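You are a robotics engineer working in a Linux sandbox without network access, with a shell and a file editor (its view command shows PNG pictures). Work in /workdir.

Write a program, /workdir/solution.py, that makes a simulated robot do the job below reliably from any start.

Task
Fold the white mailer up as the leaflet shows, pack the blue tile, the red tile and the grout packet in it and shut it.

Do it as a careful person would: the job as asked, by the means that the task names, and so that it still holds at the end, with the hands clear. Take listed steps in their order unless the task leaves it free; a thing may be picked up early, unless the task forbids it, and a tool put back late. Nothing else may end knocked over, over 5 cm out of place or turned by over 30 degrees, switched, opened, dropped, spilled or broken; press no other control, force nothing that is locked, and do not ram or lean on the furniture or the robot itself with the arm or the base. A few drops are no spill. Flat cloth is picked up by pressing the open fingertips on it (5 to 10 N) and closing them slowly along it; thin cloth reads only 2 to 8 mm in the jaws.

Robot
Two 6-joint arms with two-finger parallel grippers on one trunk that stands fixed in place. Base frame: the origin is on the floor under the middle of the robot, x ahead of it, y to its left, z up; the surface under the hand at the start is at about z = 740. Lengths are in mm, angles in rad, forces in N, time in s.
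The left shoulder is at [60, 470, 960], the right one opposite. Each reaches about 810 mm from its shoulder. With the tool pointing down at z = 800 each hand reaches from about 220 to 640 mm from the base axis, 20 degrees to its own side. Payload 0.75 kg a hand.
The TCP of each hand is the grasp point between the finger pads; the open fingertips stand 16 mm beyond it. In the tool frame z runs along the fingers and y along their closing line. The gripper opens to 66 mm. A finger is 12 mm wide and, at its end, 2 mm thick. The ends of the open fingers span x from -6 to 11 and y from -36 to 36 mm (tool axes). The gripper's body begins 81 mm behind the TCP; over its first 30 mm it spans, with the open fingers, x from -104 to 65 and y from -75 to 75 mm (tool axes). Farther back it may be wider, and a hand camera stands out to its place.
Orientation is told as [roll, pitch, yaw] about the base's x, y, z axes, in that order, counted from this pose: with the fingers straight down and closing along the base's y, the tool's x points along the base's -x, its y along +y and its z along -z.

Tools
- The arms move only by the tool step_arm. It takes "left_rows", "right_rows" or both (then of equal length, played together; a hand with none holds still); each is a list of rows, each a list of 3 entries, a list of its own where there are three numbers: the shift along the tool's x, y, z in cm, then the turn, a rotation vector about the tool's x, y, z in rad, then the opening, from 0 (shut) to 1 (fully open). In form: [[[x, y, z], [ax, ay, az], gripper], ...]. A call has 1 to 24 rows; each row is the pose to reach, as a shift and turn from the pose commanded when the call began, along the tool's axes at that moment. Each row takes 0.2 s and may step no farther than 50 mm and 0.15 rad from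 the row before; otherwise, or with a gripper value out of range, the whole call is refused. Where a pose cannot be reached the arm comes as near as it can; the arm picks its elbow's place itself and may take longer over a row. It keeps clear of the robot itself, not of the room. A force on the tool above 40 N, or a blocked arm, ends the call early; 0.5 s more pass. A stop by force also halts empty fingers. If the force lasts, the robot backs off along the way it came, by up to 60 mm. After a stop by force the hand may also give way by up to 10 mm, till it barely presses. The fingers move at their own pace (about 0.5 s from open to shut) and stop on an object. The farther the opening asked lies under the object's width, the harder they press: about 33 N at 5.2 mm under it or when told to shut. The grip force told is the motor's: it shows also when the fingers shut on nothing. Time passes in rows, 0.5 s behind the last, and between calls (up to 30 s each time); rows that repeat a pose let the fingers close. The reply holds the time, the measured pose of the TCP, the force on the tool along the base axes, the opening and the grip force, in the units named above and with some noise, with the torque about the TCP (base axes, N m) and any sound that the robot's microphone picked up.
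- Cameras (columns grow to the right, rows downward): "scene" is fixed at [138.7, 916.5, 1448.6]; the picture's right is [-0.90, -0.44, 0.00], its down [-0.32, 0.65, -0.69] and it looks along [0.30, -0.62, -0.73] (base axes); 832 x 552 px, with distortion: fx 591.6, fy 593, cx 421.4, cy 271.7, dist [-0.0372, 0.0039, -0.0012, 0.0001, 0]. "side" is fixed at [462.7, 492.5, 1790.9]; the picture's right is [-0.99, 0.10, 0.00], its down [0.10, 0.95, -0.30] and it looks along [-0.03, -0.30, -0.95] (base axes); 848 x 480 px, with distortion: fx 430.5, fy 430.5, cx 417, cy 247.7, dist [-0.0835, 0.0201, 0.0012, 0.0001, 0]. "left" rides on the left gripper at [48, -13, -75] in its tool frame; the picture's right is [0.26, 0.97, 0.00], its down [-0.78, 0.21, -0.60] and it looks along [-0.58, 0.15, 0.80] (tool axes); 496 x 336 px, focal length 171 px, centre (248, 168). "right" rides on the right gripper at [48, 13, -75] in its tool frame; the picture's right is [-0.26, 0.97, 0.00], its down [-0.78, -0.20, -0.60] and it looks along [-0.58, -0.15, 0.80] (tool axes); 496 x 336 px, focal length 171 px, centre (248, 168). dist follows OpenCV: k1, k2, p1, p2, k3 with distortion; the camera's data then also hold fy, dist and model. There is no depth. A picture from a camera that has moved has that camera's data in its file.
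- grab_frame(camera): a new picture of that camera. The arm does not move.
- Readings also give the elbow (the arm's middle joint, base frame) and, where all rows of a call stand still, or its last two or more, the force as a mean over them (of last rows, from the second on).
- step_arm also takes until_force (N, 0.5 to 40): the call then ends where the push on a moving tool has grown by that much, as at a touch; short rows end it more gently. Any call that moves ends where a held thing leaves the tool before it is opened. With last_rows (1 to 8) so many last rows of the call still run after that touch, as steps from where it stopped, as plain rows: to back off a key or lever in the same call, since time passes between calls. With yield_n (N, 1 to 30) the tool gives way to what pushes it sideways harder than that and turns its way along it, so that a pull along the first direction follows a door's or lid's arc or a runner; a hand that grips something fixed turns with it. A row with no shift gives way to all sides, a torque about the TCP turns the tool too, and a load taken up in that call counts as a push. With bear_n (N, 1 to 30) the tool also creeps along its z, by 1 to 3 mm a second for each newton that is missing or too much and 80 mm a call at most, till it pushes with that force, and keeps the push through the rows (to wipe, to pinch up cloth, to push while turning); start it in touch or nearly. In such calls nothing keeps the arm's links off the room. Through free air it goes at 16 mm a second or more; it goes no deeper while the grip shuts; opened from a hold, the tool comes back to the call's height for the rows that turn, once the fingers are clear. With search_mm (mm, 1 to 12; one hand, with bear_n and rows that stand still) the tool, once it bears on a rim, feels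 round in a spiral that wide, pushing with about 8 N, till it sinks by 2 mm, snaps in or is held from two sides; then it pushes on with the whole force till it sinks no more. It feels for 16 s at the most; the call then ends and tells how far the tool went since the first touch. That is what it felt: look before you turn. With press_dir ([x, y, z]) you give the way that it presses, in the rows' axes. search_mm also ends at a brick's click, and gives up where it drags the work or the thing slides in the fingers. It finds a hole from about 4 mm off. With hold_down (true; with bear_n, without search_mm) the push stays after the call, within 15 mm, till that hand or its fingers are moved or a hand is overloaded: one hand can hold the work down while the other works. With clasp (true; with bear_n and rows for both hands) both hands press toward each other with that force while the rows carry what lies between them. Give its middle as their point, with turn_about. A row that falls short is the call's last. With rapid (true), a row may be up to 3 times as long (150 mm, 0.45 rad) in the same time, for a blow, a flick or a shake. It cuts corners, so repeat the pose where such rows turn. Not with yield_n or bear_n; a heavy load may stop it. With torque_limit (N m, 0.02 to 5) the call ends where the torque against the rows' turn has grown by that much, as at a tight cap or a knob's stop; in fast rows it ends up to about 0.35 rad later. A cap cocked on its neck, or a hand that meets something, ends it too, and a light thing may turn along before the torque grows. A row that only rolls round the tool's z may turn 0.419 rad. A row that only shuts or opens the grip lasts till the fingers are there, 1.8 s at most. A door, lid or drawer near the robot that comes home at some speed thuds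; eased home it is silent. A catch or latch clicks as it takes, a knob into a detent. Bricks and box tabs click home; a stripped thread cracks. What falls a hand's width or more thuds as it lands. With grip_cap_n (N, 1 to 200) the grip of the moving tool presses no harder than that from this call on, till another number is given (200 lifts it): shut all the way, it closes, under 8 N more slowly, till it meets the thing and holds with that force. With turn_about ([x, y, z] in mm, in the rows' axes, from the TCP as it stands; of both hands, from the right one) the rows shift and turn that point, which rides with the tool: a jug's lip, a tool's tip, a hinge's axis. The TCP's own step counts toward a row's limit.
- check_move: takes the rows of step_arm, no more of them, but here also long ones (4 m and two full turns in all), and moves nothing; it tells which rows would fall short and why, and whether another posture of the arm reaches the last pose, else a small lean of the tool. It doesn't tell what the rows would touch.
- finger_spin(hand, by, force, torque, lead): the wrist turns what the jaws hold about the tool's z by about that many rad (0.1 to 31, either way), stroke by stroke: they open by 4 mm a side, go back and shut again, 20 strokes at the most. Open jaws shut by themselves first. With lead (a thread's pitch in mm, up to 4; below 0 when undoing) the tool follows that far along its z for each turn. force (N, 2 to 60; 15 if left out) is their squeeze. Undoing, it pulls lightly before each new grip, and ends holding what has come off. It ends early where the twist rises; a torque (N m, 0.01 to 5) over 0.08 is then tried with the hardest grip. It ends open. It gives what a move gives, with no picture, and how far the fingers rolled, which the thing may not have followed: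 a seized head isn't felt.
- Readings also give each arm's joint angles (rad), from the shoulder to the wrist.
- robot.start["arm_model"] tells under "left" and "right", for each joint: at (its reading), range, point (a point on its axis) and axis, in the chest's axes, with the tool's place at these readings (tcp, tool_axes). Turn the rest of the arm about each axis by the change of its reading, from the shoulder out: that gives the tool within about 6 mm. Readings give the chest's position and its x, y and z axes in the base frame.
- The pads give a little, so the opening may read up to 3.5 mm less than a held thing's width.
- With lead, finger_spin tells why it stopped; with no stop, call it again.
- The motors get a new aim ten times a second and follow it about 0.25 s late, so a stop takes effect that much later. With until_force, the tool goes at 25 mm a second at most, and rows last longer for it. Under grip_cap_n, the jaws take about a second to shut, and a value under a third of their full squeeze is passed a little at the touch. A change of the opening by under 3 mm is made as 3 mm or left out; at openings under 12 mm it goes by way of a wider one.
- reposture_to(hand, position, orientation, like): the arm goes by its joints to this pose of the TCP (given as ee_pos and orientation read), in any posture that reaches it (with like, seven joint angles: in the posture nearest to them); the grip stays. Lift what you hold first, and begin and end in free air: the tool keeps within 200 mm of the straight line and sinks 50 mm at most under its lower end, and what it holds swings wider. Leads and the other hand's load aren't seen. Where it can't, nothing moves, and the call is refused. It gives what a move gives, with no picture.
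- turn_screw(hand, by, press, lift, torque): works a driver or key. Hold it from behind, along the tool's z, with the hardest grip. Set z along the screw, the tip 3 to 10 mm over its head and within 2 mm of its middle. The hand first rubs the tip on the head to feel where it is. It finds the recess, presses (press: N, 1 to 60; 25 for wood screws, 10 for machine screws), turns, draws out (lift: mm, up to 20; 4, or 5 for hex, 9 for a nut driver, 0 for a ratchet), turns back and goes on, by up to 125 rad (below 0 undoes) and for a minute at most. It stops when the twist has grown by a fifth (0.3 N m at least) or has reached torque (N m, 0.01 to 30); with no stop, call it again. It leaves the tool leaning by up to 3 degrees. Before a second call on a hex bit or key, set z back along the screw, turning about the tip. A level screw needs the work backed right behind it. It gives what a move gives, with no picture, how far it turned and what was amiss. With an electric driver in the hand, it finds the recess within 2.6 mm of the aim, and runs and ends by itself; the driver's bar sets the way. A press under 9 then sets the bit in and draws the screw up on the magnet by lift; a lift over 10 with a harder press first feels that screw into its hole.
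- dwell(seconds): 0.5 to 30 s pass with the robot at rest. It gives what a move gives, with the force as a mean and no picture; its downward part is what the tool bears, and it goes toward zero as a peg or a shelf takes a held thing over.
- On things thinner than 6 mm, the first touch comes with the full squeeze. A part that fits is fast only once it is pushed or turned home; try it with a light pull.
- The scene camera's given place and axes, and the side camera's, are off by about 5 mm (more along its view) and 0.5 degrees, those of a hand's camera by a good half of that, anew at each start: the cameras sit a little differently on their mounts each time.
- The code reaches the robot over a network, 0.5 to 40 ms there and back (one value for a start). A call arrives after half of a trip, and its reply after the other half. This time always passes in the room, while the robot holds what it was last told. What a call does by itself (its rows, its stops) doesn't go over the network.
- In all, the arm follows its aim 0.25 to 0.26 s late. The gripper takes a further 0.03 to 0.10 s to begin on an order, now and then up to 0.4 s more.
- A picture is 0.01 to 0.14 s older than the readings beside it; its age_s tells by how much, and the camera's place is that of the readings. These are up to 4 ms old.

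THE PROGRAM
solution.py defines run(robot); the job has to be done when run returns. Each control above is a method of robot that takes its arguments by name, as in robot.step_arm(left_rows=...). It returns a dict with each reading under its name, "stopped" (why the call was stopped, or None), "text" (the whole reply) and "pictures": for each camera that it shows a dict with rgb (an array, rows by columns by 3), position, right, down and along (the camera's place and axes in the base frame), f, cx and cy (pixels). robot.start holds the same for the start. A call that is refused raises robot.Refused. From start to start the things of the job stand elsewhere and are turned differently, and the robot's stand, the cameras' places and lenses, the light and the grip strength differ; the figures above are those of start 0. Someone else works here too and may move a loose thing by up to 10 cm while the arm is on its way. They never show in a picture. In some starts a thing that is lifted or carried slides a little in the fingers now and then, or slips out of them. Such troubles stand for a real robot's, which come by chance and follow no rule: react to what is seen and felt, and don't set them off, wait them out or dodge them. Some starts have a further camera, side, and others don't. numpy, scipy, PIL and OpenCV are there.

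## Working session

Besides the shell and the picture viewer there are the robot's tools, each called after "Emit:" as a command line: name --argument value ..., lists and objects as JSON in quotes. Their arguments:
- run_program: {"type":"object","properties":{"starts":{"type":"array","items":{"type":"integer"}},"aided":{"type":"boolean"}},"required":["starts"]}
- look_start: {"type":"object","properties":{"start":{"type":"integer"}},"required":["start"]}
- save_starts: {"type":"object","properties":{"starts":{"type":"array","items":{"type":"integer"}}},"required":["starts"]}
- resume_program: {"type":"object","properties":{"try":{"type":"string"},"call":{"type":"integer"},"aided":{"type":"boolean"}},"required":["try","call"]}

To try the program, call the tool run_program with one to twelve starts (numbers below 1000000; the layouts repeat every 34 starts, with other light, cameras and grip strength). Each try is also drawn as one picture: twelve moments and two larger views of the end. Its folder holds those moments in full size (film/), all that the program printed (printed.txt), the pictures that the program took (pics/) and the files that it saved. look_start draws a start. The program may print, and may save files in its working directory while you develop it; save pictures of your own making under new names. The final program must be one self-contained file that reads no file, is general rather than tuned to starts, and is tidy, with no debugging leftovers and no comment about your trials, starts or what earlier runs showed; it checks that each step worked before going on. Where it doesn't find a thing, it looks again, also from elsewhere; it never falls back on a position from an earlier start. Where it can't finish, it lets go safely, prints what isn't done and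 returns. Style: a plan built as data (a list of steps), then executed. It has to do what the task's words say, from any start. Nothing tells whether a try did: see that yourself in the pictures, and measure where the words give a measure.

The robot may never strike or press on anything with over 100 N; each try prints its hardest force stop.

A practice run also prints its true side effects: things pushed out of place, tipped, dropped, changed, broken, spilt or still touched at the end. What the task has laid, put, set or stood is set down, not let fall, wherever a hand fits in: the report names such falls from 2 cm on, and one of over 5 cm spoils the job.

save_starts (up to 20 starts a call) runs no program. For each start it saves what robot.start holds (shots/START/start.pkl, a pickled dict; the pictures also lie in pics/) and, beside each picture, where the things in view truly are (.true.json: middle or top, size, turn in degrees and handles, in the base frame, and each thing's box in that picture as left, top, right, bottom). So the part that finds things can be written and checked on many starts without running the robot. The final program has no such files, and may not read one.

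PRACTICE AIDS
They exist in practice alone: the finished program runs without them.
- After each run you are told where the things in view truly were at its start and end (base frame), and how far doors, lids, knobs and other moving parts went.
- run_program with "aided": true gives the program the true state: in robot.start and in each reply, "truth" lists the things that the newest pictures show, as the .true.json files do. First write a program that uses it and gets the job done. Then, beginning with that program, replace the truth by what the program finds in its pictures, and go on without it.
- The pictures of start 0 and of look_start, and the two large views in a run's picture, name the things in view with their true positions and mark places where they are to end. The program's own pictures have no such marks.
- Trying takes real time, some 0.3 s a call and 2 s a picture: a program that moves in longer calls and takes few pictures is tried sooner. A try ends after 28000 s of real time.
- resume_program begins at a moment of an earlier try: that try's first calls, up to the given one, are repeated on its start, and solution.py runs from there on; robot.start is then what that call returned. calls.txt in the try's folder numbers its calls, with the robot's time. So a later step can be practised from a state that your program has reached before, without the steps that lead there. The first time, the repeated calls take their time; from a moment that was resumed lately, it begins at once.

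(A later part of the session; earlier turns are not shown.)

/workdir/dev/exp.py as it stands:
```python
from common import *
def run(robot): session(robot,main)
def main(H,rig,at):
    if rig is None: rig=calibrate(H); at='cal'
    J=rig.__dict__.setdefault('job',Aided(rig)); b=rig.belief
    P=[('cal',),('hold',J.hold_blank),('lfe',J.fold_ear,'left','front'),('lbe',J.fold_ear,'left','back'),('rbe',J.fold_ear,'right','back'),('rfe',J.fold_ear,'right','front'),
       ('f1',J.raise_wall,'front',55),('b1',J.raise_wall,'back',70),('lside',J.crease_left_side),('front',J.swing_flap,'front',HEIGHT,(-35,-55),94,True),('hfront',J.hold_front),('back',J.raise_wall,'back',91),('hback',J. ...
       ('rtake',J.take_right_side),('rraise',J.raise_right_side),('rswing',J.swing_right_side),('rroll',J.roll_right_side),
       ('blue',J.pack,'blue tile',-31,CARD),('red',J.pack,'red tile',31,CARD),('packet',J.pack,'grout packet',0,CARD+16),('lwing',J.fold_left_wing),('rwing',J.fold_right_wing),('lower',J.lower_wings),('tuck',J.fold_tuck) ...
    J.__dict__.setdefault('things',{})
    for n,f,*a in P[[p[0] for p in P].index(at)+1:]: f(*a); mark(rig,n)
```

Emit:
resume_program --try "056_start5" --call 412 --aided true

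```text
start 5: the program ran to its end; ended at 749 s after 33 calls; force stops 0; side effects: none; picture: runs/057_start5/film.png
truly, at the start (base frame, mm): white mailer middle [388.0, 224.0, 741.0], turned -92.0 degrees; blue tile middle [483.0, -228.0, 757.0], turned -29.0 degrees; white mailer inside top [392.0, 223.0, 742.0], turned -92.0 degrees; red tile middle [528.0, -156.0, 757.0], turned -29.0 degrees; grout packet middle [572.0, -84.0, 758.0], turned -34.0 degrees; sample board middle [528.0, -156.0, 744.0], turned -31.0 degrees; white mailer right inner wall middle [380.0, 22.0, 741.0], turned to 0.0 degrees (shut 90.0, open 0.0); white mailer right front ear middle [290.0, 106.0, 741.0], turned to -0.0 degrees (shut 90.0, open 0.0); white mailer front wall middle [293.0, 227.0, 741.0], turned to 0.0 degrees (shut 90.0, open 0.0); white mailer right outer wall middle [383.0, 94.0, 741.0], turned to 0.0 degrees (shut 90.0, open 0.0); white mailer right wall top middle [381.0, 57.0, 741.0], turned to 0.0 degrees (shut 90.0, open 0.0); white mailer right back ear middle [477.0, 99.0, 741.0], turned to 0.0 degrees (shut 90.0, open 0.0); white mailer back wall middle [483.0, 220.0, 741.0], turned to -0.0 degrees (shut 90.0, open 0.0); white mailer left front ear middle [299.0, 348.0, 741.0], turned to -0.0 degrees (shut 90.0, open 0.0); white mailer left outer wall middle [392.0, 353.0, 741.0], turned to -0.0 degrees (shut 90.0, open 0.0); white mailer left wall top middle [394.0, 390.0, 741.0], turned to 0.0 degrees (shut 90.0, open 0.0)
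truly, at the end (base frame, mm): white mailer middle [394.0, 239.0, 741.0], turned -93.0 degrees; blue tile middle [396.0, 272.0, 750.0], turned 178.0 degrees; white mailer inside top [398.0, 238.0, 742.0], turned -93.0 degrees; red tile middle [392.0, 205.0, 750.0], turned 178.0 degrees; grout packet middle [394.0, 240.0, 767.0], turned 178.0 degrees; white mailer lid middle [394.0, 239.0, 807.0], turned to 90.8 degrees (shut 90.0, open 0.0); white mailer front wall middle [333.0, 241.0, 775.0], turned to 89.2 degrees (shut 90.0, open 0.0); white mailer tuck flap middle [335.0, 241.0, 774.0], turned to 88.8 degrees (shut 90.0, open 0.0); white mailer right wall top middle [390.0, 145.0, 809.0], turned to 88.7 degrees (shut 90.0, open 0.0); white mailer left wall top middle [398.0, 332.0, 809.0], turned to 87.0 degrees (shut 90.0, open 0.0); white mailer right lid wing middle [390.0, 151.0, 781.0], turned to 89.2 degrees (shut 90.0, open 0.0); white mailer right outer wall middle [390.0, 143.0, 775.0], turned to 89.6 degrees (shut 90.0, open 0.0); white mailer right inner wall middle [390.0, 148.0, 776.0], turned to 90.7 degrees (shut 90.0, open 0.0); white mailer left lid wing middle [397.0, 327.0, 781.0], turned to 88.7 degrees (shut 90.0, open 0.0); white mailer back wall middle [454.0, 236.0, 775.0], turned to 91.1 degrees (shut 90.0, open 0.0); white mailer left inner wall middle [398.0, 330.0, 776.0], turned to 92.9 degrees (shut 90.0, open 0.0)
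truly, parts that move: white mailer right inner wall turns from 90 (shut) to 0 (open) degrees: 0 at the start, 0 to 90.7 on the way, 90.7 at the end; white mailer right front ear turns from 90 (shut) to 0 (open) degrees: -0 at the start, -0 to 89.5 on the way, 89.5 at the end; white mailer front wall turns from 90 (shut) to 0 (open) degrees: 0 at the start, 0 to 89.5 on the way, 89.2 at the end; white mailer right outer wall turns from 90 (shut) to 0 (open) degrees: 0 at the start, 0 to 89.6 on the way, 89.6 at the end; white mailer right wall top turns from 90 (shut) to 0 (open) degrees: 0 at the start, 0 to 88.7 on the way, 88.7 at the end; white mailer right back ear turns from 90 (shut) to 0 (open) degrees: 0 at the start, 0 to 89.6 on the way, 89.6 at the end; white mailer back wall turns from 90 (shut) to 0 (open) degrees: -0 at the start, -0 to 91.1 on the way, 91.1 at the end; white mailer left front ear turns from 90 (shut) to 0 (open) degrees: -0 at the start, -0 to 89.6 on the way, 89.5 at the end
```

```bash
cd /workdir; N=150 ./last 5 .6 | sed -E 's/ (F|B|[rl](o|r|i|fe|be))=[0-9]+//g' | cut -c1-150
```

```text
16:12
412 resumed 056_start5 tuck 0.5
412 chose 13 (1, -15)
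415 look (76/76) | T 391 239 741 -93 t0 L=42 T=89 rw=88 lw=88
  > 417 stopped in row 1 (left hand): the held thing left the tool; the commanded pose is now the measured one
423 taken at [  0.3 -23.6 128.3] miss [-0.3  1.6  1.2] g 55.0 F [0 0 4] | T 394 239 741 -93 t0 L=47 T=85 rw=88 lw=88
425 tuck (118, 45) at [  0.7 -18.2 120.4] miss [-0.7  1.2  0.3] g 40.6 F [ 4  6 -1] | T 394 239 741 -93 t0 L=51 T=115 rw=88 lw=88
427 tuck (118, 60) at [ -0.1 -27.6  99.9] miss [ 0.1 -0.1 -1. ] g 41.0 F [ 2 -1  5] | T 394 239 741 -93 t0 L=62 T=114 rw=89 lw=88
429 tuck (108, 68) at [  0.3 -35.   86.3] miss [-0.3  0.4  0. ] g 44.9 F [ 0 -1  3] | T 394 239 741 -93 t0 L=70 T=105 rw=89 lw=88
433 look (197/255) | T 394 239 741 -93 t0 L=69 T=104 rw=89 lw=88
433 MARK in t=729 real 47
433 chose 33 90
435 look (50/55) | T 394 239 741 -93 t0 L=69 T=104 rw=89 lw=88
437 down at [ -0.2 -39.9  68.4] miss [ 0.2 -0.4 -0.7] g 0.0 F [0 1 6] | T 394 239 741 -93 t0 L=90 T=90 rw=89 lw=89
439 pressed at [ -0.6 -40.5  66.5] miss [0.6 0.2 1.2] g 0.0 F [ 2  4 17] | T 394 239 741 -93 t0 L=91 T=89 rw=89 lw=89
443 look (403/541) | T 394 239 741 -93 t0 L=91 T=89 rw=89 lw=89
445 look (144/183) | T 394 239 741 -93 t0 L=91 T=89 rw=89 lw=89
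445 MARK shut t=749 real 65
```

```bash
cd /workdir/dev; mkdir -p v1; cp core.py plan.py common.py exp.py v1/; for s in 1 32 14; do python3 dry.py $s 2>&1 | cut -c1-200 | head; done
```

```text
  ! raise_wall:277 left gap 48 body 42 jump 0.59 [-0.   0.2  0.9 -1.6  0.2  0.1] [-0.   1.   2.4 -0.2  1.8  1.8]
  File " roomiest:117 < hold_front:247 < main:11 Failure('the right hand has no room to work')

  ! raise_wall:277 left gap 49 body 60 jump 0.64 [-0.1  0.3  1.  -2.5  0.2  0.1] [-0.1  1.   2.5 -0.2  1.6  2.7]
  File " roomiest:117 < approach:125 < raise_wall:272 < main:11 Failure('the left hand has no room to work')

  ! raise_wall:277 left gap 49 body 60 jump 0.60 [-0.2  0.3  0.9 -2.4  0.2  0.1] [-0.2  1.   2.4 -0.2  1.7  2.6]
  File " roomiest:117 < approach:125 < raise_wall:272 < main:11 Failure('the left hand has no room to work')
```

Emit:
run_program --starts '[1,32,14]' --aided true

```text
start 1: the program ran to its end; ended at 169 s after 86 calls; force stops 0; side effects: sample box right inner is still touched; picture: runs/058_start1/film.png
truly, at the start (base frame, mm): white mailer middle [390.0, 321.0, 741.0], turned -90.0 degrees; blue tile middle [459.0, 5.0, 757.0], turned -127.0 degrees; white mailer inside top [394.0, 321.0, 742.0], turned -90.0 degrees; red tile middle [525.0, -48.0, 757.0], turned -127.0 degrees; grout packet middle [591.0, -101.0, 758.0], turned -132.0 degrees; white mailer front wall middle [296.0, 321.0, 741.0], turned to 0.0 degrees (shut 90.0, open 0.0); white mailer right outer wall middle [390.0, 191.0, 741.0], turned to 0.0 degrees (shut 90.0, open 0.0); white mailer back wall middle [486.0, 320.0, 741.0], turned to -0.0 degrees (shut 90.0, open 0.0); white mailer right front ear middle [296.0, 201.0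, 741.0], turned to -0.0 degrees (shut 90.0, open 0.0); white mailer right back ear middle [483.0, 200.0, 741.0], turned to 0.0 degrees (shut 90.0, open 0.0); white mailer right wall top middle [390.0, 155.0, 741.0], turned to 0.0 degrees (shut 90.0, open 0.0); white mailer left outer wall middle [391.0, 451.0, 741.0], turned to -0.0 degrees (shut 90.0, open 0.0); white mailer right inner wall middle [389.0, 119.0, 741.0], turned to 0.0 degrees (shut 90.0, open 0.0); white mailer left front ear middle [298.0, 442.0, 741.0], turned to -0.0 degrees (shut 90.0, open 0.0); white mailer left back ear middle [485.0, 441.0, 741.0], turned to 0.0 degrees (shut 90.0, open 0.0); white mailer lid middle [579.0, 320.0, 741.0], turned to 0.0 degrees (shut 90.0, open 0.0)
truly, at the end (base frame, mm): white mailer middle [390.0, 320.0, 741.0], turned -90.0 degrees; blue tile middle [459.0, 5.0, 757.0], turned -127.0 degrees; white mailer inside top [394.0, 320.0, 742.0], turned -90.0 degrees; red tile middle [525.0, -48.0, 757.0], turned -127.0 degrees; grout packet middle [591.0, -101.0, 758.0], turned -132.0 degrees; white mailer right inner wall middle [389.0, 118.0, 741.0], turned to 0.3 degrees (shut 90.0, open 0.0); white mailer right wall top middle [389.0, 154.0, 741.0], turned to -0.3 degrees (shut 90.0, open 0.0); white mailer right back ear middle [483.0, 199.0, 741.0], turned to 0.0 degrees (shut 90.0, open 0.0); white mailer right outer wall middle [389.0, 190.0, 741.0], turned to -0.0 degrees (shut 90.0, open 0.0); white mailer right lid wing middle [580.0, 206.0, 741.0], turned to 0.2 degrees (shut 90.0, open 0.0); white mailer right front ear middle [296.0, 200.0, 741.0], turned to 0.2 degrees (shut 90.0, open 0.0); white mailer back wall middle [485.0, 320.0, 741.0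], turned to -0.0 degrees (shut 90.0, open 0.0); white mailer lid middle [579.0, 320.0, 741.0], turned to 0.0 degrees (shut 90.0, open 0.0); sample board middle [525.0, -48.0, 744.0], turned -129.0 degrees; white mailer left back ear middle [484.0, 421.0, 767.0], turned to 73.4 degrees (shut 90.0, open 0.0); white mailer front wall middle [295.0, 321.0, 741.0], turned to 0.0 degrees (shut 90.0, open 0.0)
truly, parts that move: white mailer front wall turns from 90 (shut) to 0 (open) degrees: 0 at the start, 0 to 0.8 on the way, 0 at the end; white mailer right outer wall turns from 90 (shut) to 0 (open) degrees: 0 at the start, 0 to 0.1 on the way, -0 at the end; white mailer back wall turns from 90 (shut) to 0 (open) degrees: -0 at the start, -0 to -0 on the way, -0 at the end; white mailer right front ear turns from 90 (shut) to 0 (open) degrees: -0 at the start, -0 to 0.2 on the way, 0.2 at the end; white mailer right back ear turns from 90 (shut) to 0 (open) degrees: 0 at the start, 0 to 0.3 on the way, 0 at the end; white mailer right wall top turns from 90 (shut) to 0 (open) degrees: 0 at the start, -0.3 to 0 on the way, -0.3 at the end; white mailer left outer wall turns from 90 (shut) to 0 (open) degrees: -0 at the start, -0 to -0 on the way, 0 at the end; white mailer right inner wall turns from 90 (shut) to 0 (open) degrees: 0 at the start, 0 to 0.3 on the way, 0.3 at the end

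start 32: the program ran to its end; ended at 185 s after 91 calls; force stops 0; side effects: sample blue is still touched; picture: runs/058_start32/film.png
truly, at the start (base frame, mm): white mailer middle [385.0, 296.0, 741.0], turned -96.0 degrees; blue tile middle [348.0, -29.0, 757.0], turned -162.0 degrees; white mailer inside top [389.0, 295.0, 742.0], turned -96.0 degrees; red tile middle [372.0, -111.0, 757.0], turned -162.0 degrees; grout packet middle [395.0, -192.0, 758.0], turned -167.0 degrees; white mailer back wall middle [480.0, 286.0, 741.0], turned to -0.0 degrees (shut 90.0, open 0.0); sample board middle [372.0, -111.0, 744.0], turned -164.0 degrees; white mailer right outer wall middle [372.0, 166.0, 741.0], turned to 0.0 degrees (shut 90.0, open 0.0); white mailer front wall middle [291.0, 305.0, 741.0], turned to 0.0 degrees (shut 90.0, open 0.0); white mailer right back ear middle [466.0, 166.0, 741.0], turned to 0.0 degrees (shut 90.0, open 0.0); white mailer right wall top middle [369.0, 130.0, 741.0], turned to 0.0 degrees (shut 90.0, open 0.0); white mailer right front ear middle [280.0, 185.0, 741.0], turned to -0.0 degrees (shut 90.0, open 0.0); white mailer left outer wall middle [398.0, 425.0, 741.0], turned to -0.0 degrees (shut 90.0, open 0.0); white mailer left back ear middle [490.0, 407.0, 741.0], turned to 0.0 degrees (shut 90.0, open 0.0); white mailer right inner wall middle [365.0, 95.0, 741.0], turned to 0.0 degrees (shut 90.0, open 0.0); white mailer lid middle [573.0, 277.0, 741.0], turned to 0.0 degrees (shut 90.0, open 0.0)
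truly, at the end (base frame, mm): white mailer middle [388.0, 288.0, 741.0], turned -93.0 degrees; blue tile middle [350.0, -23.0, 757.0], turned -163.0 degrees; white mailer inside top [392.0, 288.0, 742.0], turned -93.0 degrees; red tile middle [372.0, -108.0, 757.0], turned -162.0 degrees; grout packet middle [395.0, -190.0, 758.0], turned -167.0 degrees; white mailer right inner wall middle [379.0, 86.0, 741.0], turned to 0.2 degrees (shut 90.0, open 0.0); white mailer right wall top middle [381.0, 122.0, 741.0], turned to 0.3 degrees (shut 90.0, open 0.0); white mailer right outer wall middle [382.0, 158.0, 741.0], turned to 0.0 degrees (shut 90.0, open 0.0); white mailer right back ear middle [476.0, 164.0, 747.0], turned to 12.9 degrees (shut 90.0, open 0.0); white mailer right front ear middle [290.0, 171.0, 741.0], turned to 0.9 degrees (shut 90.0, open 0.0); white mailer right lid wing middle [573.0, 166.0, 742.0], turned to 1.3 degrees (shut 90.0, open 0.0); white mailer back wall middle [483.0, 283.0, 741.0], turned to -0.0 degrees (shut 90.0, open 0.0); white mailer lid middle [577.0, 279.0, 741.0], turned to 0.0 degrees (shut 90.0, open 0.0); sample board middle [372.0, -108.0, 744.0], turned -164.0 degrees; white mailer front wall middle [294.0, 292.0, 741.0], turned to 0.0 degrees (shut 90.0, open 0.0); white mailer left back ear middle [486.0, 385.0, 767.0], turned to 72.1 degrees (shut 90.0, open 0.0)
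truly, parts that move: white mailer back wall turns from 90 (shut) to 0 (open) degrees: -0 at the start, -0 to -0 on the way, -0 at the end; white mailer right outer wall turns from 90 (shut) to 0 (open) degrees: 0 at the start, 0 to 0.9 on the way, 0 at the end; white mailer front wall turns from 90 (shut) to 0 (open) degrees: 0 at the start, 0 to 0 on the way, 0 at the end; white mailer right back ear turns from 90 (shut) to 0 (open) degrees: 0 at the start, 0 to 25.5 on the way, 12.9 at the end; white mailer right wall top turns from 90 (shut) to 0 (open) degrees: 0 at the start, 0 to 0.3 on the way, 0.3 at the end; white mailer right front ear turns from 90 (shut) to 0 (open) degrees: -0 at the start, -0 to 0.9 on the way, 0.9 at the end; white mailer left outer wall turns from 90 (shut) to 0 (open) degrees: -0 at the start, -0 to 0.1 on the way, 0 at the end; white mailer left back ear turns from 90 (shut) to 0 (open) degrees: 0 at the start, 0 to 142.4 on the way, 72.1 at the end

start 14: the program ran to its end; ended at 255 s after 139 calls; force stops 0; side effects: sample box right inner is still touched; picture: runs/058_start14/film.png
truly, at the start (base frame, mm): white mailer middle [372.0, 258.0, 741.0], turned -103.0 degrees; blue tile middle [470.0, -43.0, 757.0], turned 172.0 degrees; white mailer inside top [376.0, 258.0, 742.0], turned -103.0 degrees; red tile middle [456.0, -127.0, 757.0], turned 172.0 degrees; grout packet middle [442.0, -211.0, 758.0], turned 167.0 degrees; sample board middle [456.0, -127.0, 744.0], turned 170.0 degrees; white mailer right inner wall middle [325.0, 62.0, 741.0], turned to 0.0 degrees (shut 90.0, open 0.0); white mailer right wall top middle [334.0, 97.0, 741.0], turned to 0.0 degrees (shut 90.0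, open 0.0); white mailer right outer wall middle [342.0, 132.0, 741.0], turned to 0.0 degrees (shut 90.0, open 0.0); white mailer right back ear middle [435.0, 119.0, 741.0], turned to 0.0 degrees (shut 90.0, open 0.0); white mailer front wall middle [280.0, 280.0, 741.0], turned to 0.0 degrees (shut 90.0, open 0.0); white mailer right front ear middle [253.0, 163.0, 741.0], turned to -0.0 degrees (shut 90.0, open 0.0); white mailer right lid wing middle [531.0, 104.0, 741.0], turned to 0.0 degrees (shut 90.0, open 0.0); white mailer back wall middle [465.0, 237.0, 741.0], turned to -0.0 degrees (shut 90.0, open 0.0); white mailer left outer wall middle [402.0, 385.0, 741.0], turned to -0.0 degrees (shut 90.0, open 0.0); white mailer left front ear middle [309.0, 398.0, 741.0], turned to -0.0 degrees (shut 90.0, open 0.0)
truly, at the end (base frame, mm): white mailer middle [373.0, 259.0, 741.0], turned -104.0 degrees; blue tile middle [470.0, -43.0, 757.0], turned 172.0 degrees; white mailer inside top [377.0, 258.0, 742.0], turned -104.0 degrees; red tile middle [456.0, -127.0, 757.0], turned 172.0 degrees; grout packet middle [442.0, -211.0, 758.0], turned 167.0 degrees; white mailer right inner wall middle [326.0, 62.0, 741.0], turned to 0.3 degrees (shut 90.0, open 0.0); white mailer right wall top middle [334.0, 97.0, 741.0], turned to -0.3 degrees (shut 90.0, open 0.0); white mailer left inner wall middle [420.0, 456.0, 741.0], turned to 0.6 degrees (shut 90.0, open 0.0); white mailer left wall top middle [412.0, 421.0, 741.0], turned to -0.6 degrees (shut 90.0, open 0.0); white mailer right outer wall middle [342.0, 133.0, 741.0], turned to -0.0 degrees (shut 90.0, open 0.0); white mailer left outer wall middle [403.0, 385.0, 741.0], turned to 0.0 degrees (shut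 90.0, open 0.0); white mailer left back ear middle [475.0, 339.0, 777.0], turned to 72.6 degrees (shut 90.0, open 0.0); white mailer left front ear middle [318.0, 376.0, 778.0], turned to 73.6 degrees (shut 90.0, open 0.0); white mailer right back ear middle [428.0, 142.0, 778.0], turned to 73.7 degrees (shut 90.0, open 0.0); white mailer right front ear middle [270.0, 179.0, 778.0], turned to 73.0 degrees (shut 90.0, open 0.0); white mailer left lid wing middle [575.0, 327.0, 790.0], turned to 0.2 degrees (shut 90.0, open 0.0)
truly, parts that move: white mailer right inner wall turns from 90 (shut) to 0 (open) degrees: 0 at the start, 0 to 0.4 on the way, 0.3 at the end; white mailer right wall top turns from 90 (shut) to 0 (open) degrees: 0 at the start, -0.3 to 0.3 on the way, -0.3 at the end; white mailer right outer wall turns from 90 (shut) to 0 (open) degrees: 0 at the start, -0.9 to 0 on the way, -0 at the end; white mailer right back ear turns from 90 (shut) to 0 (open) degrees: 0 at the start, 0 to 144.6 on the way, 73.7 at the end; white mailer front wall turns from 90 (shut) to 0 (open) degrees: 0 at the start, 0 to 25.8 on the way, 22.5 at the end; white mailer right front ear turns from 90 (shut) to 0 (open) degrees: -0 at the start, -0 to 143.3 on the way, 73 at the end; white mailer right lid wing turns from 90 (shut) to 0 (open) degrees: 0 at the start, 0 to 0.2 on the way, 0.2 at the end; white mailer back wall turns from 90 (shut) to 0 (open) degrees: -0 at the start, -0 to 64.3 on the way, 22.2 at the end
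```

```bash
cd /workdir; for d in $(ls -d runs/* | tail -3); do echo $d; ls -l --time-style=full-iso $d/log.txt | cut -c30-; tail -4 $d/log.txt | cut -c1-200; done
```

```text
runs/058_start1
 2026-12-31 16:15:29.247674091 +0000 runs/058_start1/log.txt
82 nipped 739.69 741.10 at [121.3  79.3   0.4] miss [ 0.7 -1.3 -1. ] g 55.8 F [ -7 -10  11] | T 390 320 741 -90 t0 lbe=73
84 tipped at [119.4  77.9  11.6] miss [-0.1  0.1 -0.6] g 49.3 F [-4 -8  9] | T 390 320 741 -90 t0 lbe=73
86 look (115/115) | T 390 320 741 -90 t0 lbe=73
  File " tip_flap:189 < fold_ear:227 < main:11 Failure('the right back ear did not come up')
runs/058_start14
 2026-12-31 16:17:22.779678879 +0000 runs/058_start14/log.txt
135 nipped 739.01 741.02 at [-205.    -0.4    0. ] miss [ 0.5  0.4 -0.3] g 58.8 F [ 2 -7  7] | T 373 259 741 -104 t0 rfe=73 rbe=74 lfe=74 lbe=73
137 tipped at [-197.8   -0.9   15.4] miss [-1.5  0.9  2.1] g 52.9 F [-1 -4  3] | T 373 259 741 -104 t0 rfe=73 rbe=74 lfe=74 lbe=73
139 look (64/64) | T 373 259 741 -104 t0 rfe=73 rbe=74 lr=-1 li=1 lfe=74 lbe=73
  File " tip_flap:189 < crease_left_side:351 < main:11 Failure('the left inner did not come up')
runs/058_start32
 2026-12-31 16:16:00.071675391 +0000 runs/058_start32/log.txt
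87 look (152/153) | T 388 283 741 -93 t0 rw=1 rfe=1 rbe=8
89 most at [ 37.4 100.3  31.1] miss [-0.6 -0.3 -0.2] g 40.1 F [1 1 4] | T 388 288 741 -93 t0 rw=1 rfe=1 rbe=13 lbe=72
91 look (160/160) | T 388 288 741 -93 t0 rw=1 rfe=1 rbe=13 lbe=72
  File " swing_flap:223 < fold_ear:228 < main:11 Failure('the right back ear did not come up')
```

```bash
cd /workdir; for d in $(ls -d runs/* | tail -3); do echo $d; grep -v "MARK\|mount" $d/log.txt | sed -E 's/at \[[^]]*\] //; s/ 741 / /' | cut -c1-140; done
```

```text
runs/058_start1
21 [100, 100, 100, 98, 100, 99, 100] [-7.6 -0.3 -0.4] [-0.2  0.3  0.3  0.5 -0.3 -0.  -1.7 -2.  -1. ]
32 [100, 98, 98, 96] [-1.3  4.3 -0.9] [-0.3 -0.2  0.4  0.8  0.3 -0.2 -4.2 -0.4  2.1]
35 [np.float64(1.0), np.float64(1.0)]
36  E 390 321 -90.2  (355/355) | T 390 321 -90 t0 
41 chose 15 (np.int64(-100), 1)
43 look (166/170) | T 390 321 -90 t0 
46 felt 739.21 741.29 miss [ 0.3  0.2 -1.4] g 66.0 F [-2 -9 19] | T 390 321 -90 t0 
48 nipped 739.70 741.48 miss [ 0.6  0.2 -0.9] g 55.4 F [-1 -2 11] | T 390 321 -90 t0 
50 tipped miss [ 1.5 -0.2 -1.3] g 53.7 F [0 2 8] | T 390 321 -90 t0 lfe=24
52 look (182/182) | T 390 321 -90 t0 lfe=14
52 chose 21 (np.int64(-88), 1, 0)
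54 look (136/137) | T 390 321 -90 t0 lfe=14
56 most miss [ 0.5 -0.2 -0.6] g 39.8 F [-2 -4  4] | T 390 321 -90 t0 lfe=145
58 look (206/206) | T 390 321 -90 t0 lfe=74
58 chose 15 (np.int64(78), 1)
60 look (113/113) | T 390 321 -90 t0 
63 felt 739.29 741.21 miss [-0.5 -0.1 -1.4] g 65.6 F [ -2 -10  14] | T 390 321 -90 t0 
65 nipped 739.93 741.47 miss [-0.6 -0.3 -1.1] g 55.8 F [ 0  0 13] | T 390 320 -90 t0 
67 tipped miss [ 0.4 -0.8 -0.8] g 48.3 F [ 2 10 -3] | T 391 320 -90 t0 lbe=7
69 look (120/120) | T 391 320 -90 t0 lbe=11
69 chose 21 (np.int64(88), 1, 0)
71 look (108/108) | T 391 320 -90 t0 lbe=11
73 most miss [ 1.5 -0.5 -0.8] g 40.1 F [-1 -6  3] | T 391 320 -90 t0 lbe=144
75 look (168/168) | T 391 320 -90 t0 lbe=74
75 chose 15 (np.int64(78), -1)
77 look (131/131) | T 391 320 -90 t0 lbe=74
80 felt 739.69 741.20 miss [ 0.1 -1.2 -1.3] g 66.0 F [ 7 10 -2] | T 391 320 -90 t0 lbe=74
82 nipped 739.69 741.10 miss [ 0.7 -1.3 -1. ] g 55.8 F [ -7 -10  11] | T 390 320 -90 t0 lbe=73
84 tipped miss [-0.1  0.1 -0.6] g 49.3 F [-4 -8  9] | T 390 320 -90 t0 lbe=73
86 look (115/115) | T 390 320 -90 t0 lbe=73
  File " tip_flap:189 < fold_ear:227 < main:11 Failure('the right back ear did not come up')
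runs/058_start14
20 [100, 100, 100, 96, 100, 88, 100] [ 3.6 -0.5 -0.5] [-0.1 -0.3  0.2  0.3  0.2  0.1 -0.9  1.3  1.7]
31 [99, 98, 99, 97] [ 1.   0.6 -0.7] [-0.1  0.1  0.1  0.3  0.  -0.1 -1.1  0.   0.4]
34 [np.float64(1.0), np.float64(1.0)]
35  E 372 258 -103.1  (368/368) | T 372 258 -103 t0 
39 chose 15 (np.int64(-78), 1)
41 look (145/145) | T 372 259 -103 t0 
44 felt 738.68 741.05 miss [-0.3  1.4 -1.2] g 65.7 F [-2 -9 21] | T 372 259 -103 t0 
46 nipped 739.12 741.13 miss [ 0.1  1.2 -0.3] g 56.2 F [-1 -1 16] | T 372 259 -103 t0 
48 tipped miss [ 1.2  0.5 -1.1] g 53.5 F [0 3 3] | T 372 259 -103 t0 lfe=24
50 look (161/161) | T 372 259 -103 t0 lfe=14
50 chose 22 (np.int64(-88), 1, 0)
52 look (137/138) | T 372 259 -103 t0 lfe=14
54 most miss [ 0.4 -0.2 -0.8] g 39.6 F [-2 -6  4] | T 372 259 -103 t0 lfe=144
56 look (213/213) | T 372 259 -103 t0 lfe=74
56 chose 15 (np.int64(78), 1)
58 look (113/113) | T 372 259 -103 t0 
61 felt 739.06 741.21 miss [-0.4  1.1 -1.4] g 65.5 F [  0 -10  15] | T 372 259 -103 t0 
63 nipped 739.20 741.15 miss [-0.5  0.9 -0.5] g 56.9 F [-1 -4  9] | T 372 259 -103 t0 
65 tipped miss [ 1.3  0.2 -1.6] g 52.9 F [ 2  8 -1] | T 372 259 -103 t0 lbe=24
67 look (121/121) | T 372 259 -103 t0 lbe=14
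67 chose 22 (np.int64(88), 1, 0)
69 look (122/124) | T 372 259 -103 t0 lbe=14
71 most miss [ 2.2 -0.3 -1.6] g 40.0 F [-2 -7  3] | T 372 259 -103 t0 lbe=142
73 look (170/170) | T 372 259 -103 t0 lbe=73
73 chose 15 (np.int64(78), -1)
75 look (133/133) | T 372 259 -103 t0 lbe=73
78 felt 740.09 741.56 miss [ 0.7 -0.7 -1.7] g 65.8 F [ 7 12  0] | T 372 259 -103 t0 lbe=73
80 nipped 740.00 741.45 miss [ 0.2 -0.  -1.3] g 55.8 F [-4 -4 10] | T 372 259 -103 t0 lbe=73
82 tipped miss [-2.6 -0.6 -3.2] g 49.6 F [-3 -9 11] | T 372 259 -103 t0 rbe=25 lbe=73
84 look (129/129) | T 372 259 -103 t0 rbe=10 lbe=73
84 chose 21 (np.int64(88), -1, 0)
86 look (172/174) | T 372 259 -103 t0 rbe=10
88 most miss [-1.8 -0.1 -0. ] g 39.6 F [1 1 4] | T 372 259 -103 t0 rbe=145 lbe=73
90 look (193/194) | T 372 259 -103 t0 rbe=74 lbe=73
90 chose 14 (np.int64(-78), -1)
92 look (246/252) | T 372 259 -103 t0 rbe=74 lfe=74
95 felt 740.02 741.52 miss [ 0.3 -0.6 -1.6] g 65.5 F [7 6 0] | T 372 259 -103 t0 rbe=74 lfe=74
97 nipped 740.04 741.22 miss [ 0.7 -0.8 -1.2] g 56.9 F [-5 -5  9] | T 372 259 -103 t0 rbe=74 lfe=73
99 tipped miss [-0.3  0.2 -0.7] g 48.0 F [-1 -1 -2] | T 372 259 -103 t0 rfe=6 rbe=74 lfe=73
101 look (194/200) | T 373 259 -103 t0 rfe=11 rbe=74 lfe=73
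101 chose 11 (np.int64(-78), -1, 0)
103 look (264/269) | T 373 259 -103 t0 rfe=11 rbe=74 lfe=73
105 most miss [-1.3  0.3 -1.5] g 40.0 F [1 2 4] | T 373 259 -103 t0 rfe=143 rbe=74 lfe=73
107 look (301/305) | T 373 259 -103 t0 rfe=73 rbe=74 lfe=73
107 chose 21 (-7, -1)
109 look (241/245) | T 373 259 -103 t0 rfe=73 rbe=74 lfe=73
113 most miss [-0.5  0.7 -0. ] g 0.9 F [-1  7 -4] | T 373 259 -103 t0 F=26 rfe=73 rbe=74 lfe=74 lbe=72
117 look (328/347) | T 373 259 -103 t0 F=22 rfe=73 rbe=74 lfe=74 lbe=72
117 chose 15 (-7, -1)
119 look (162/173) | T 373 259 -103 t0 rfe=73 rbe=74 lbe=72
124 most miss [ 0.  -0.2 -0.9] g 0.9 F [ 0 -8  1] | T 373 259 -104 t0 B=33 rfe=73 rbe=74 lbe=73
128 look (269/295) | T 373 259 -104 t0 B=22 rfe=73 rbe=74 lbe=73
128 chose 18 (0, 1)
130 look (94/95) | T 373 259 -104 t0 rfe=73 rbe=74 lfe=74 lbe=73
133 felt 738.87 740.94 miss [ 0.5  0.2 -1.2] g 66.0 F [-2  7  1] | T 373 259 -104 t0 rfe=73 rbe=74 lfe=74 lbe=73
135 nipped 739.01 741.02 miss [ 0.5  0.4 -0.3] g 58.8 F [ 2 -7  7] | T 373 259 -104 t0 rfe=73 rbe=74 lfe=74 lbe=73
137 tipped miss [-1.5  0.9  2.1] g 52.9 F [-1 -4  3] | T 373 259 -104 t0 rfe=73 rbe=74 lfe=74 lbe=73
139 look (64/64) | T 373 259 -104 t0 rfe=73 rbe=74 lr=-1 li=1 lfe=74 lbe=73
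  File " tip_flap:189 < crease_left_side:351 < main:11 Failure('the left inner did not come up')
runs/058_start32
21 [100, 100, 100, 100, 100, 82, 100] [6.5 3.9 0.4] [-0.1  0.1  0.2  0.4  0.   0.2 -2.6  1.7 -0.2]
32 [99, 98, 100, 93] [-5.2 -3.8 -2.1] [ 0.1 -0.1 -0.1 -0.3 -0.2 -0.1  3.1 -2.1  1.4]
35 [np.float64(0.98), np.float64(1.0)]
36  E 385 296 -95.6  (369/369) | T 385 296 -96 t0 
40 chose 15 (np.int64(-78), 1)
42 look (144/145) | T 385 296 -96 t0 
45 felt 739.23 740.84 miss [-0.5  0.7 -1. ] g 66.0 F [-1 -8 18] | T 385 296 -96 t0 
47 nipped 739.43 740.90 miss [ 0.5  0.  -0.7] g 58.5 F [-2  0 17] | T 385 297 -96 t0 
49 tipped miss [ 1.9 -0.6 -1.7] g 53.7 F [0 5 1] | T 385 296 -96 t0 lfe=24
51 look (161/161) | T 386 293 -95 t0 lfe=15
51 chose 22 (np.int64(-88), 1, 0)
53 look (137/138) | T 386 293 -95 t0 lfe=15
55 most miss [ 1.5 -1.6 -0.5] g 39.8 F [-2 -3  4] | T 389 273 -93 t0 rbe=1 lfe=116
57 look (214/215) | T 387 273 -92 t0 rbe=1 lfe=58
57 chose 15 (np.int64(78), 1)
59 look (113/113) | T 387 273 -92 t0 rbe=1
62 felt 739.16 740.88 miss [-0.5  0.4 -0.9] g 65.6 F [-1 -7 13] | T 387 273 -92 t0 rbe=1
64 nipped 739.52 740.98 miss [ 0.  -0.5 -0.7] g 55.8 F [1 7 7] | T 387 273 -92 t0 rbe=1
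66 tipped miss [ 2.9 -0.9 -2.5] g 49.0 F [ 2  8 -1] | T 387 273 -92 t0 rbe=1 lbe=24
68 look (121/121) | T 387 273 -92 t0 rbe=1 lbe=14
68 chose 22 (np.int64(88), 1, 0)
70 look (118/124) | T 387 273 -92 t0 rbe=1 lbe=14
72 most miss [ 2.3  0.1 -1.2] g 40.1 F [-3 -7  3] | T 389 274 -93 t0 rfe=1 rbe=1 lbe=142
74 look (171/172) | T 389 274 -93 t0 rfe=1 rbe=1 lbe=72
74 chose 15 (np.int64(100), -1)
76 look (134/134) | T 389 274 -93 t0 rw=1 rfe=1 rbe=1
79 felt 739.22 741.19 miss [-0.1 -1.7 -1.3] g 66.0 F [10 12  0] | T 389 274 -93 t0 rw=1 rfe=1 rbe=1
81 nipped 739.27 741.24 miss [ 1.7 -1.3 -0.6] g 55.8 F [-9 -9  8] | T 389 276 -93 t0 rw=1 rfe=1 rbe=1
83 tipped miss [-0.5 -1.4 -2.5] g 49.3 F [ -4 -10  11] | T 388 275 -92 t0 rw=1 rfe=1 rbe=26
85 look (105/105) | T 388 283 -93 t0 rw=1 rfe=1 rbe=8
85 chose 15 (np.int64(100), -1, 0)
87 look (152/153) | T 388 283 -93 t0 rw=1 rfe=1 rbe=8
89 most miss [-0.6 -0.3 -0.2] g 40.1 F [1 1 4] | T 388 288 -93 t0 rw=1 rfe=1 rbe=13 lbe=72
91 look (160/160) | T 388 288 -93 t0 rw=1 rfe=1 rbe=13 lbe=72
  File " swing_flap:223 < fold_ear:228 < main:11 Failure('the right back ear did not come up')
```

```bash
cd /workdir; ls; ls dev; wc -l dev/*.py
```

```text
dev
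last
pics
runs
shots
solution.py
start0
view
__pycache__
blank.npy
cal4.pkl
common.py
core.py
dry.py
exp.py
exp_crease.py
exp_fold.py
exp_main.py
geom.py
harness.py
lib.py
plan.py
plan_old.py
sheet.py
survey.py
t1.py
t2.py
t3.py
t4.py
t5.py
t6.py
t7.py
v1
vis.py
    62 dev/common.py
   844 dev/core.py
    55 dev/dry.py
    11 dev/exp.py
    24 dev/exp_crease.py
     8 dev/exp_fold.py
     9 dev/exp_main.py
    15 dev/geom.py
    68 dev/harness.py
   136 dev/lib.py
   697 dev/plan.py
   258 dev/plan_old.py
    13 dev/sheet.py
    16 dev/survey.py
    29 dev/t1.py
    39 dev/t2.py
    30 dev/t3.py
    10 dev/t4.py
    23 dev/t5.py
    25 dev/t6.py
    26 dev/t7.py
   129 dev/vis.py
  2527 total
```

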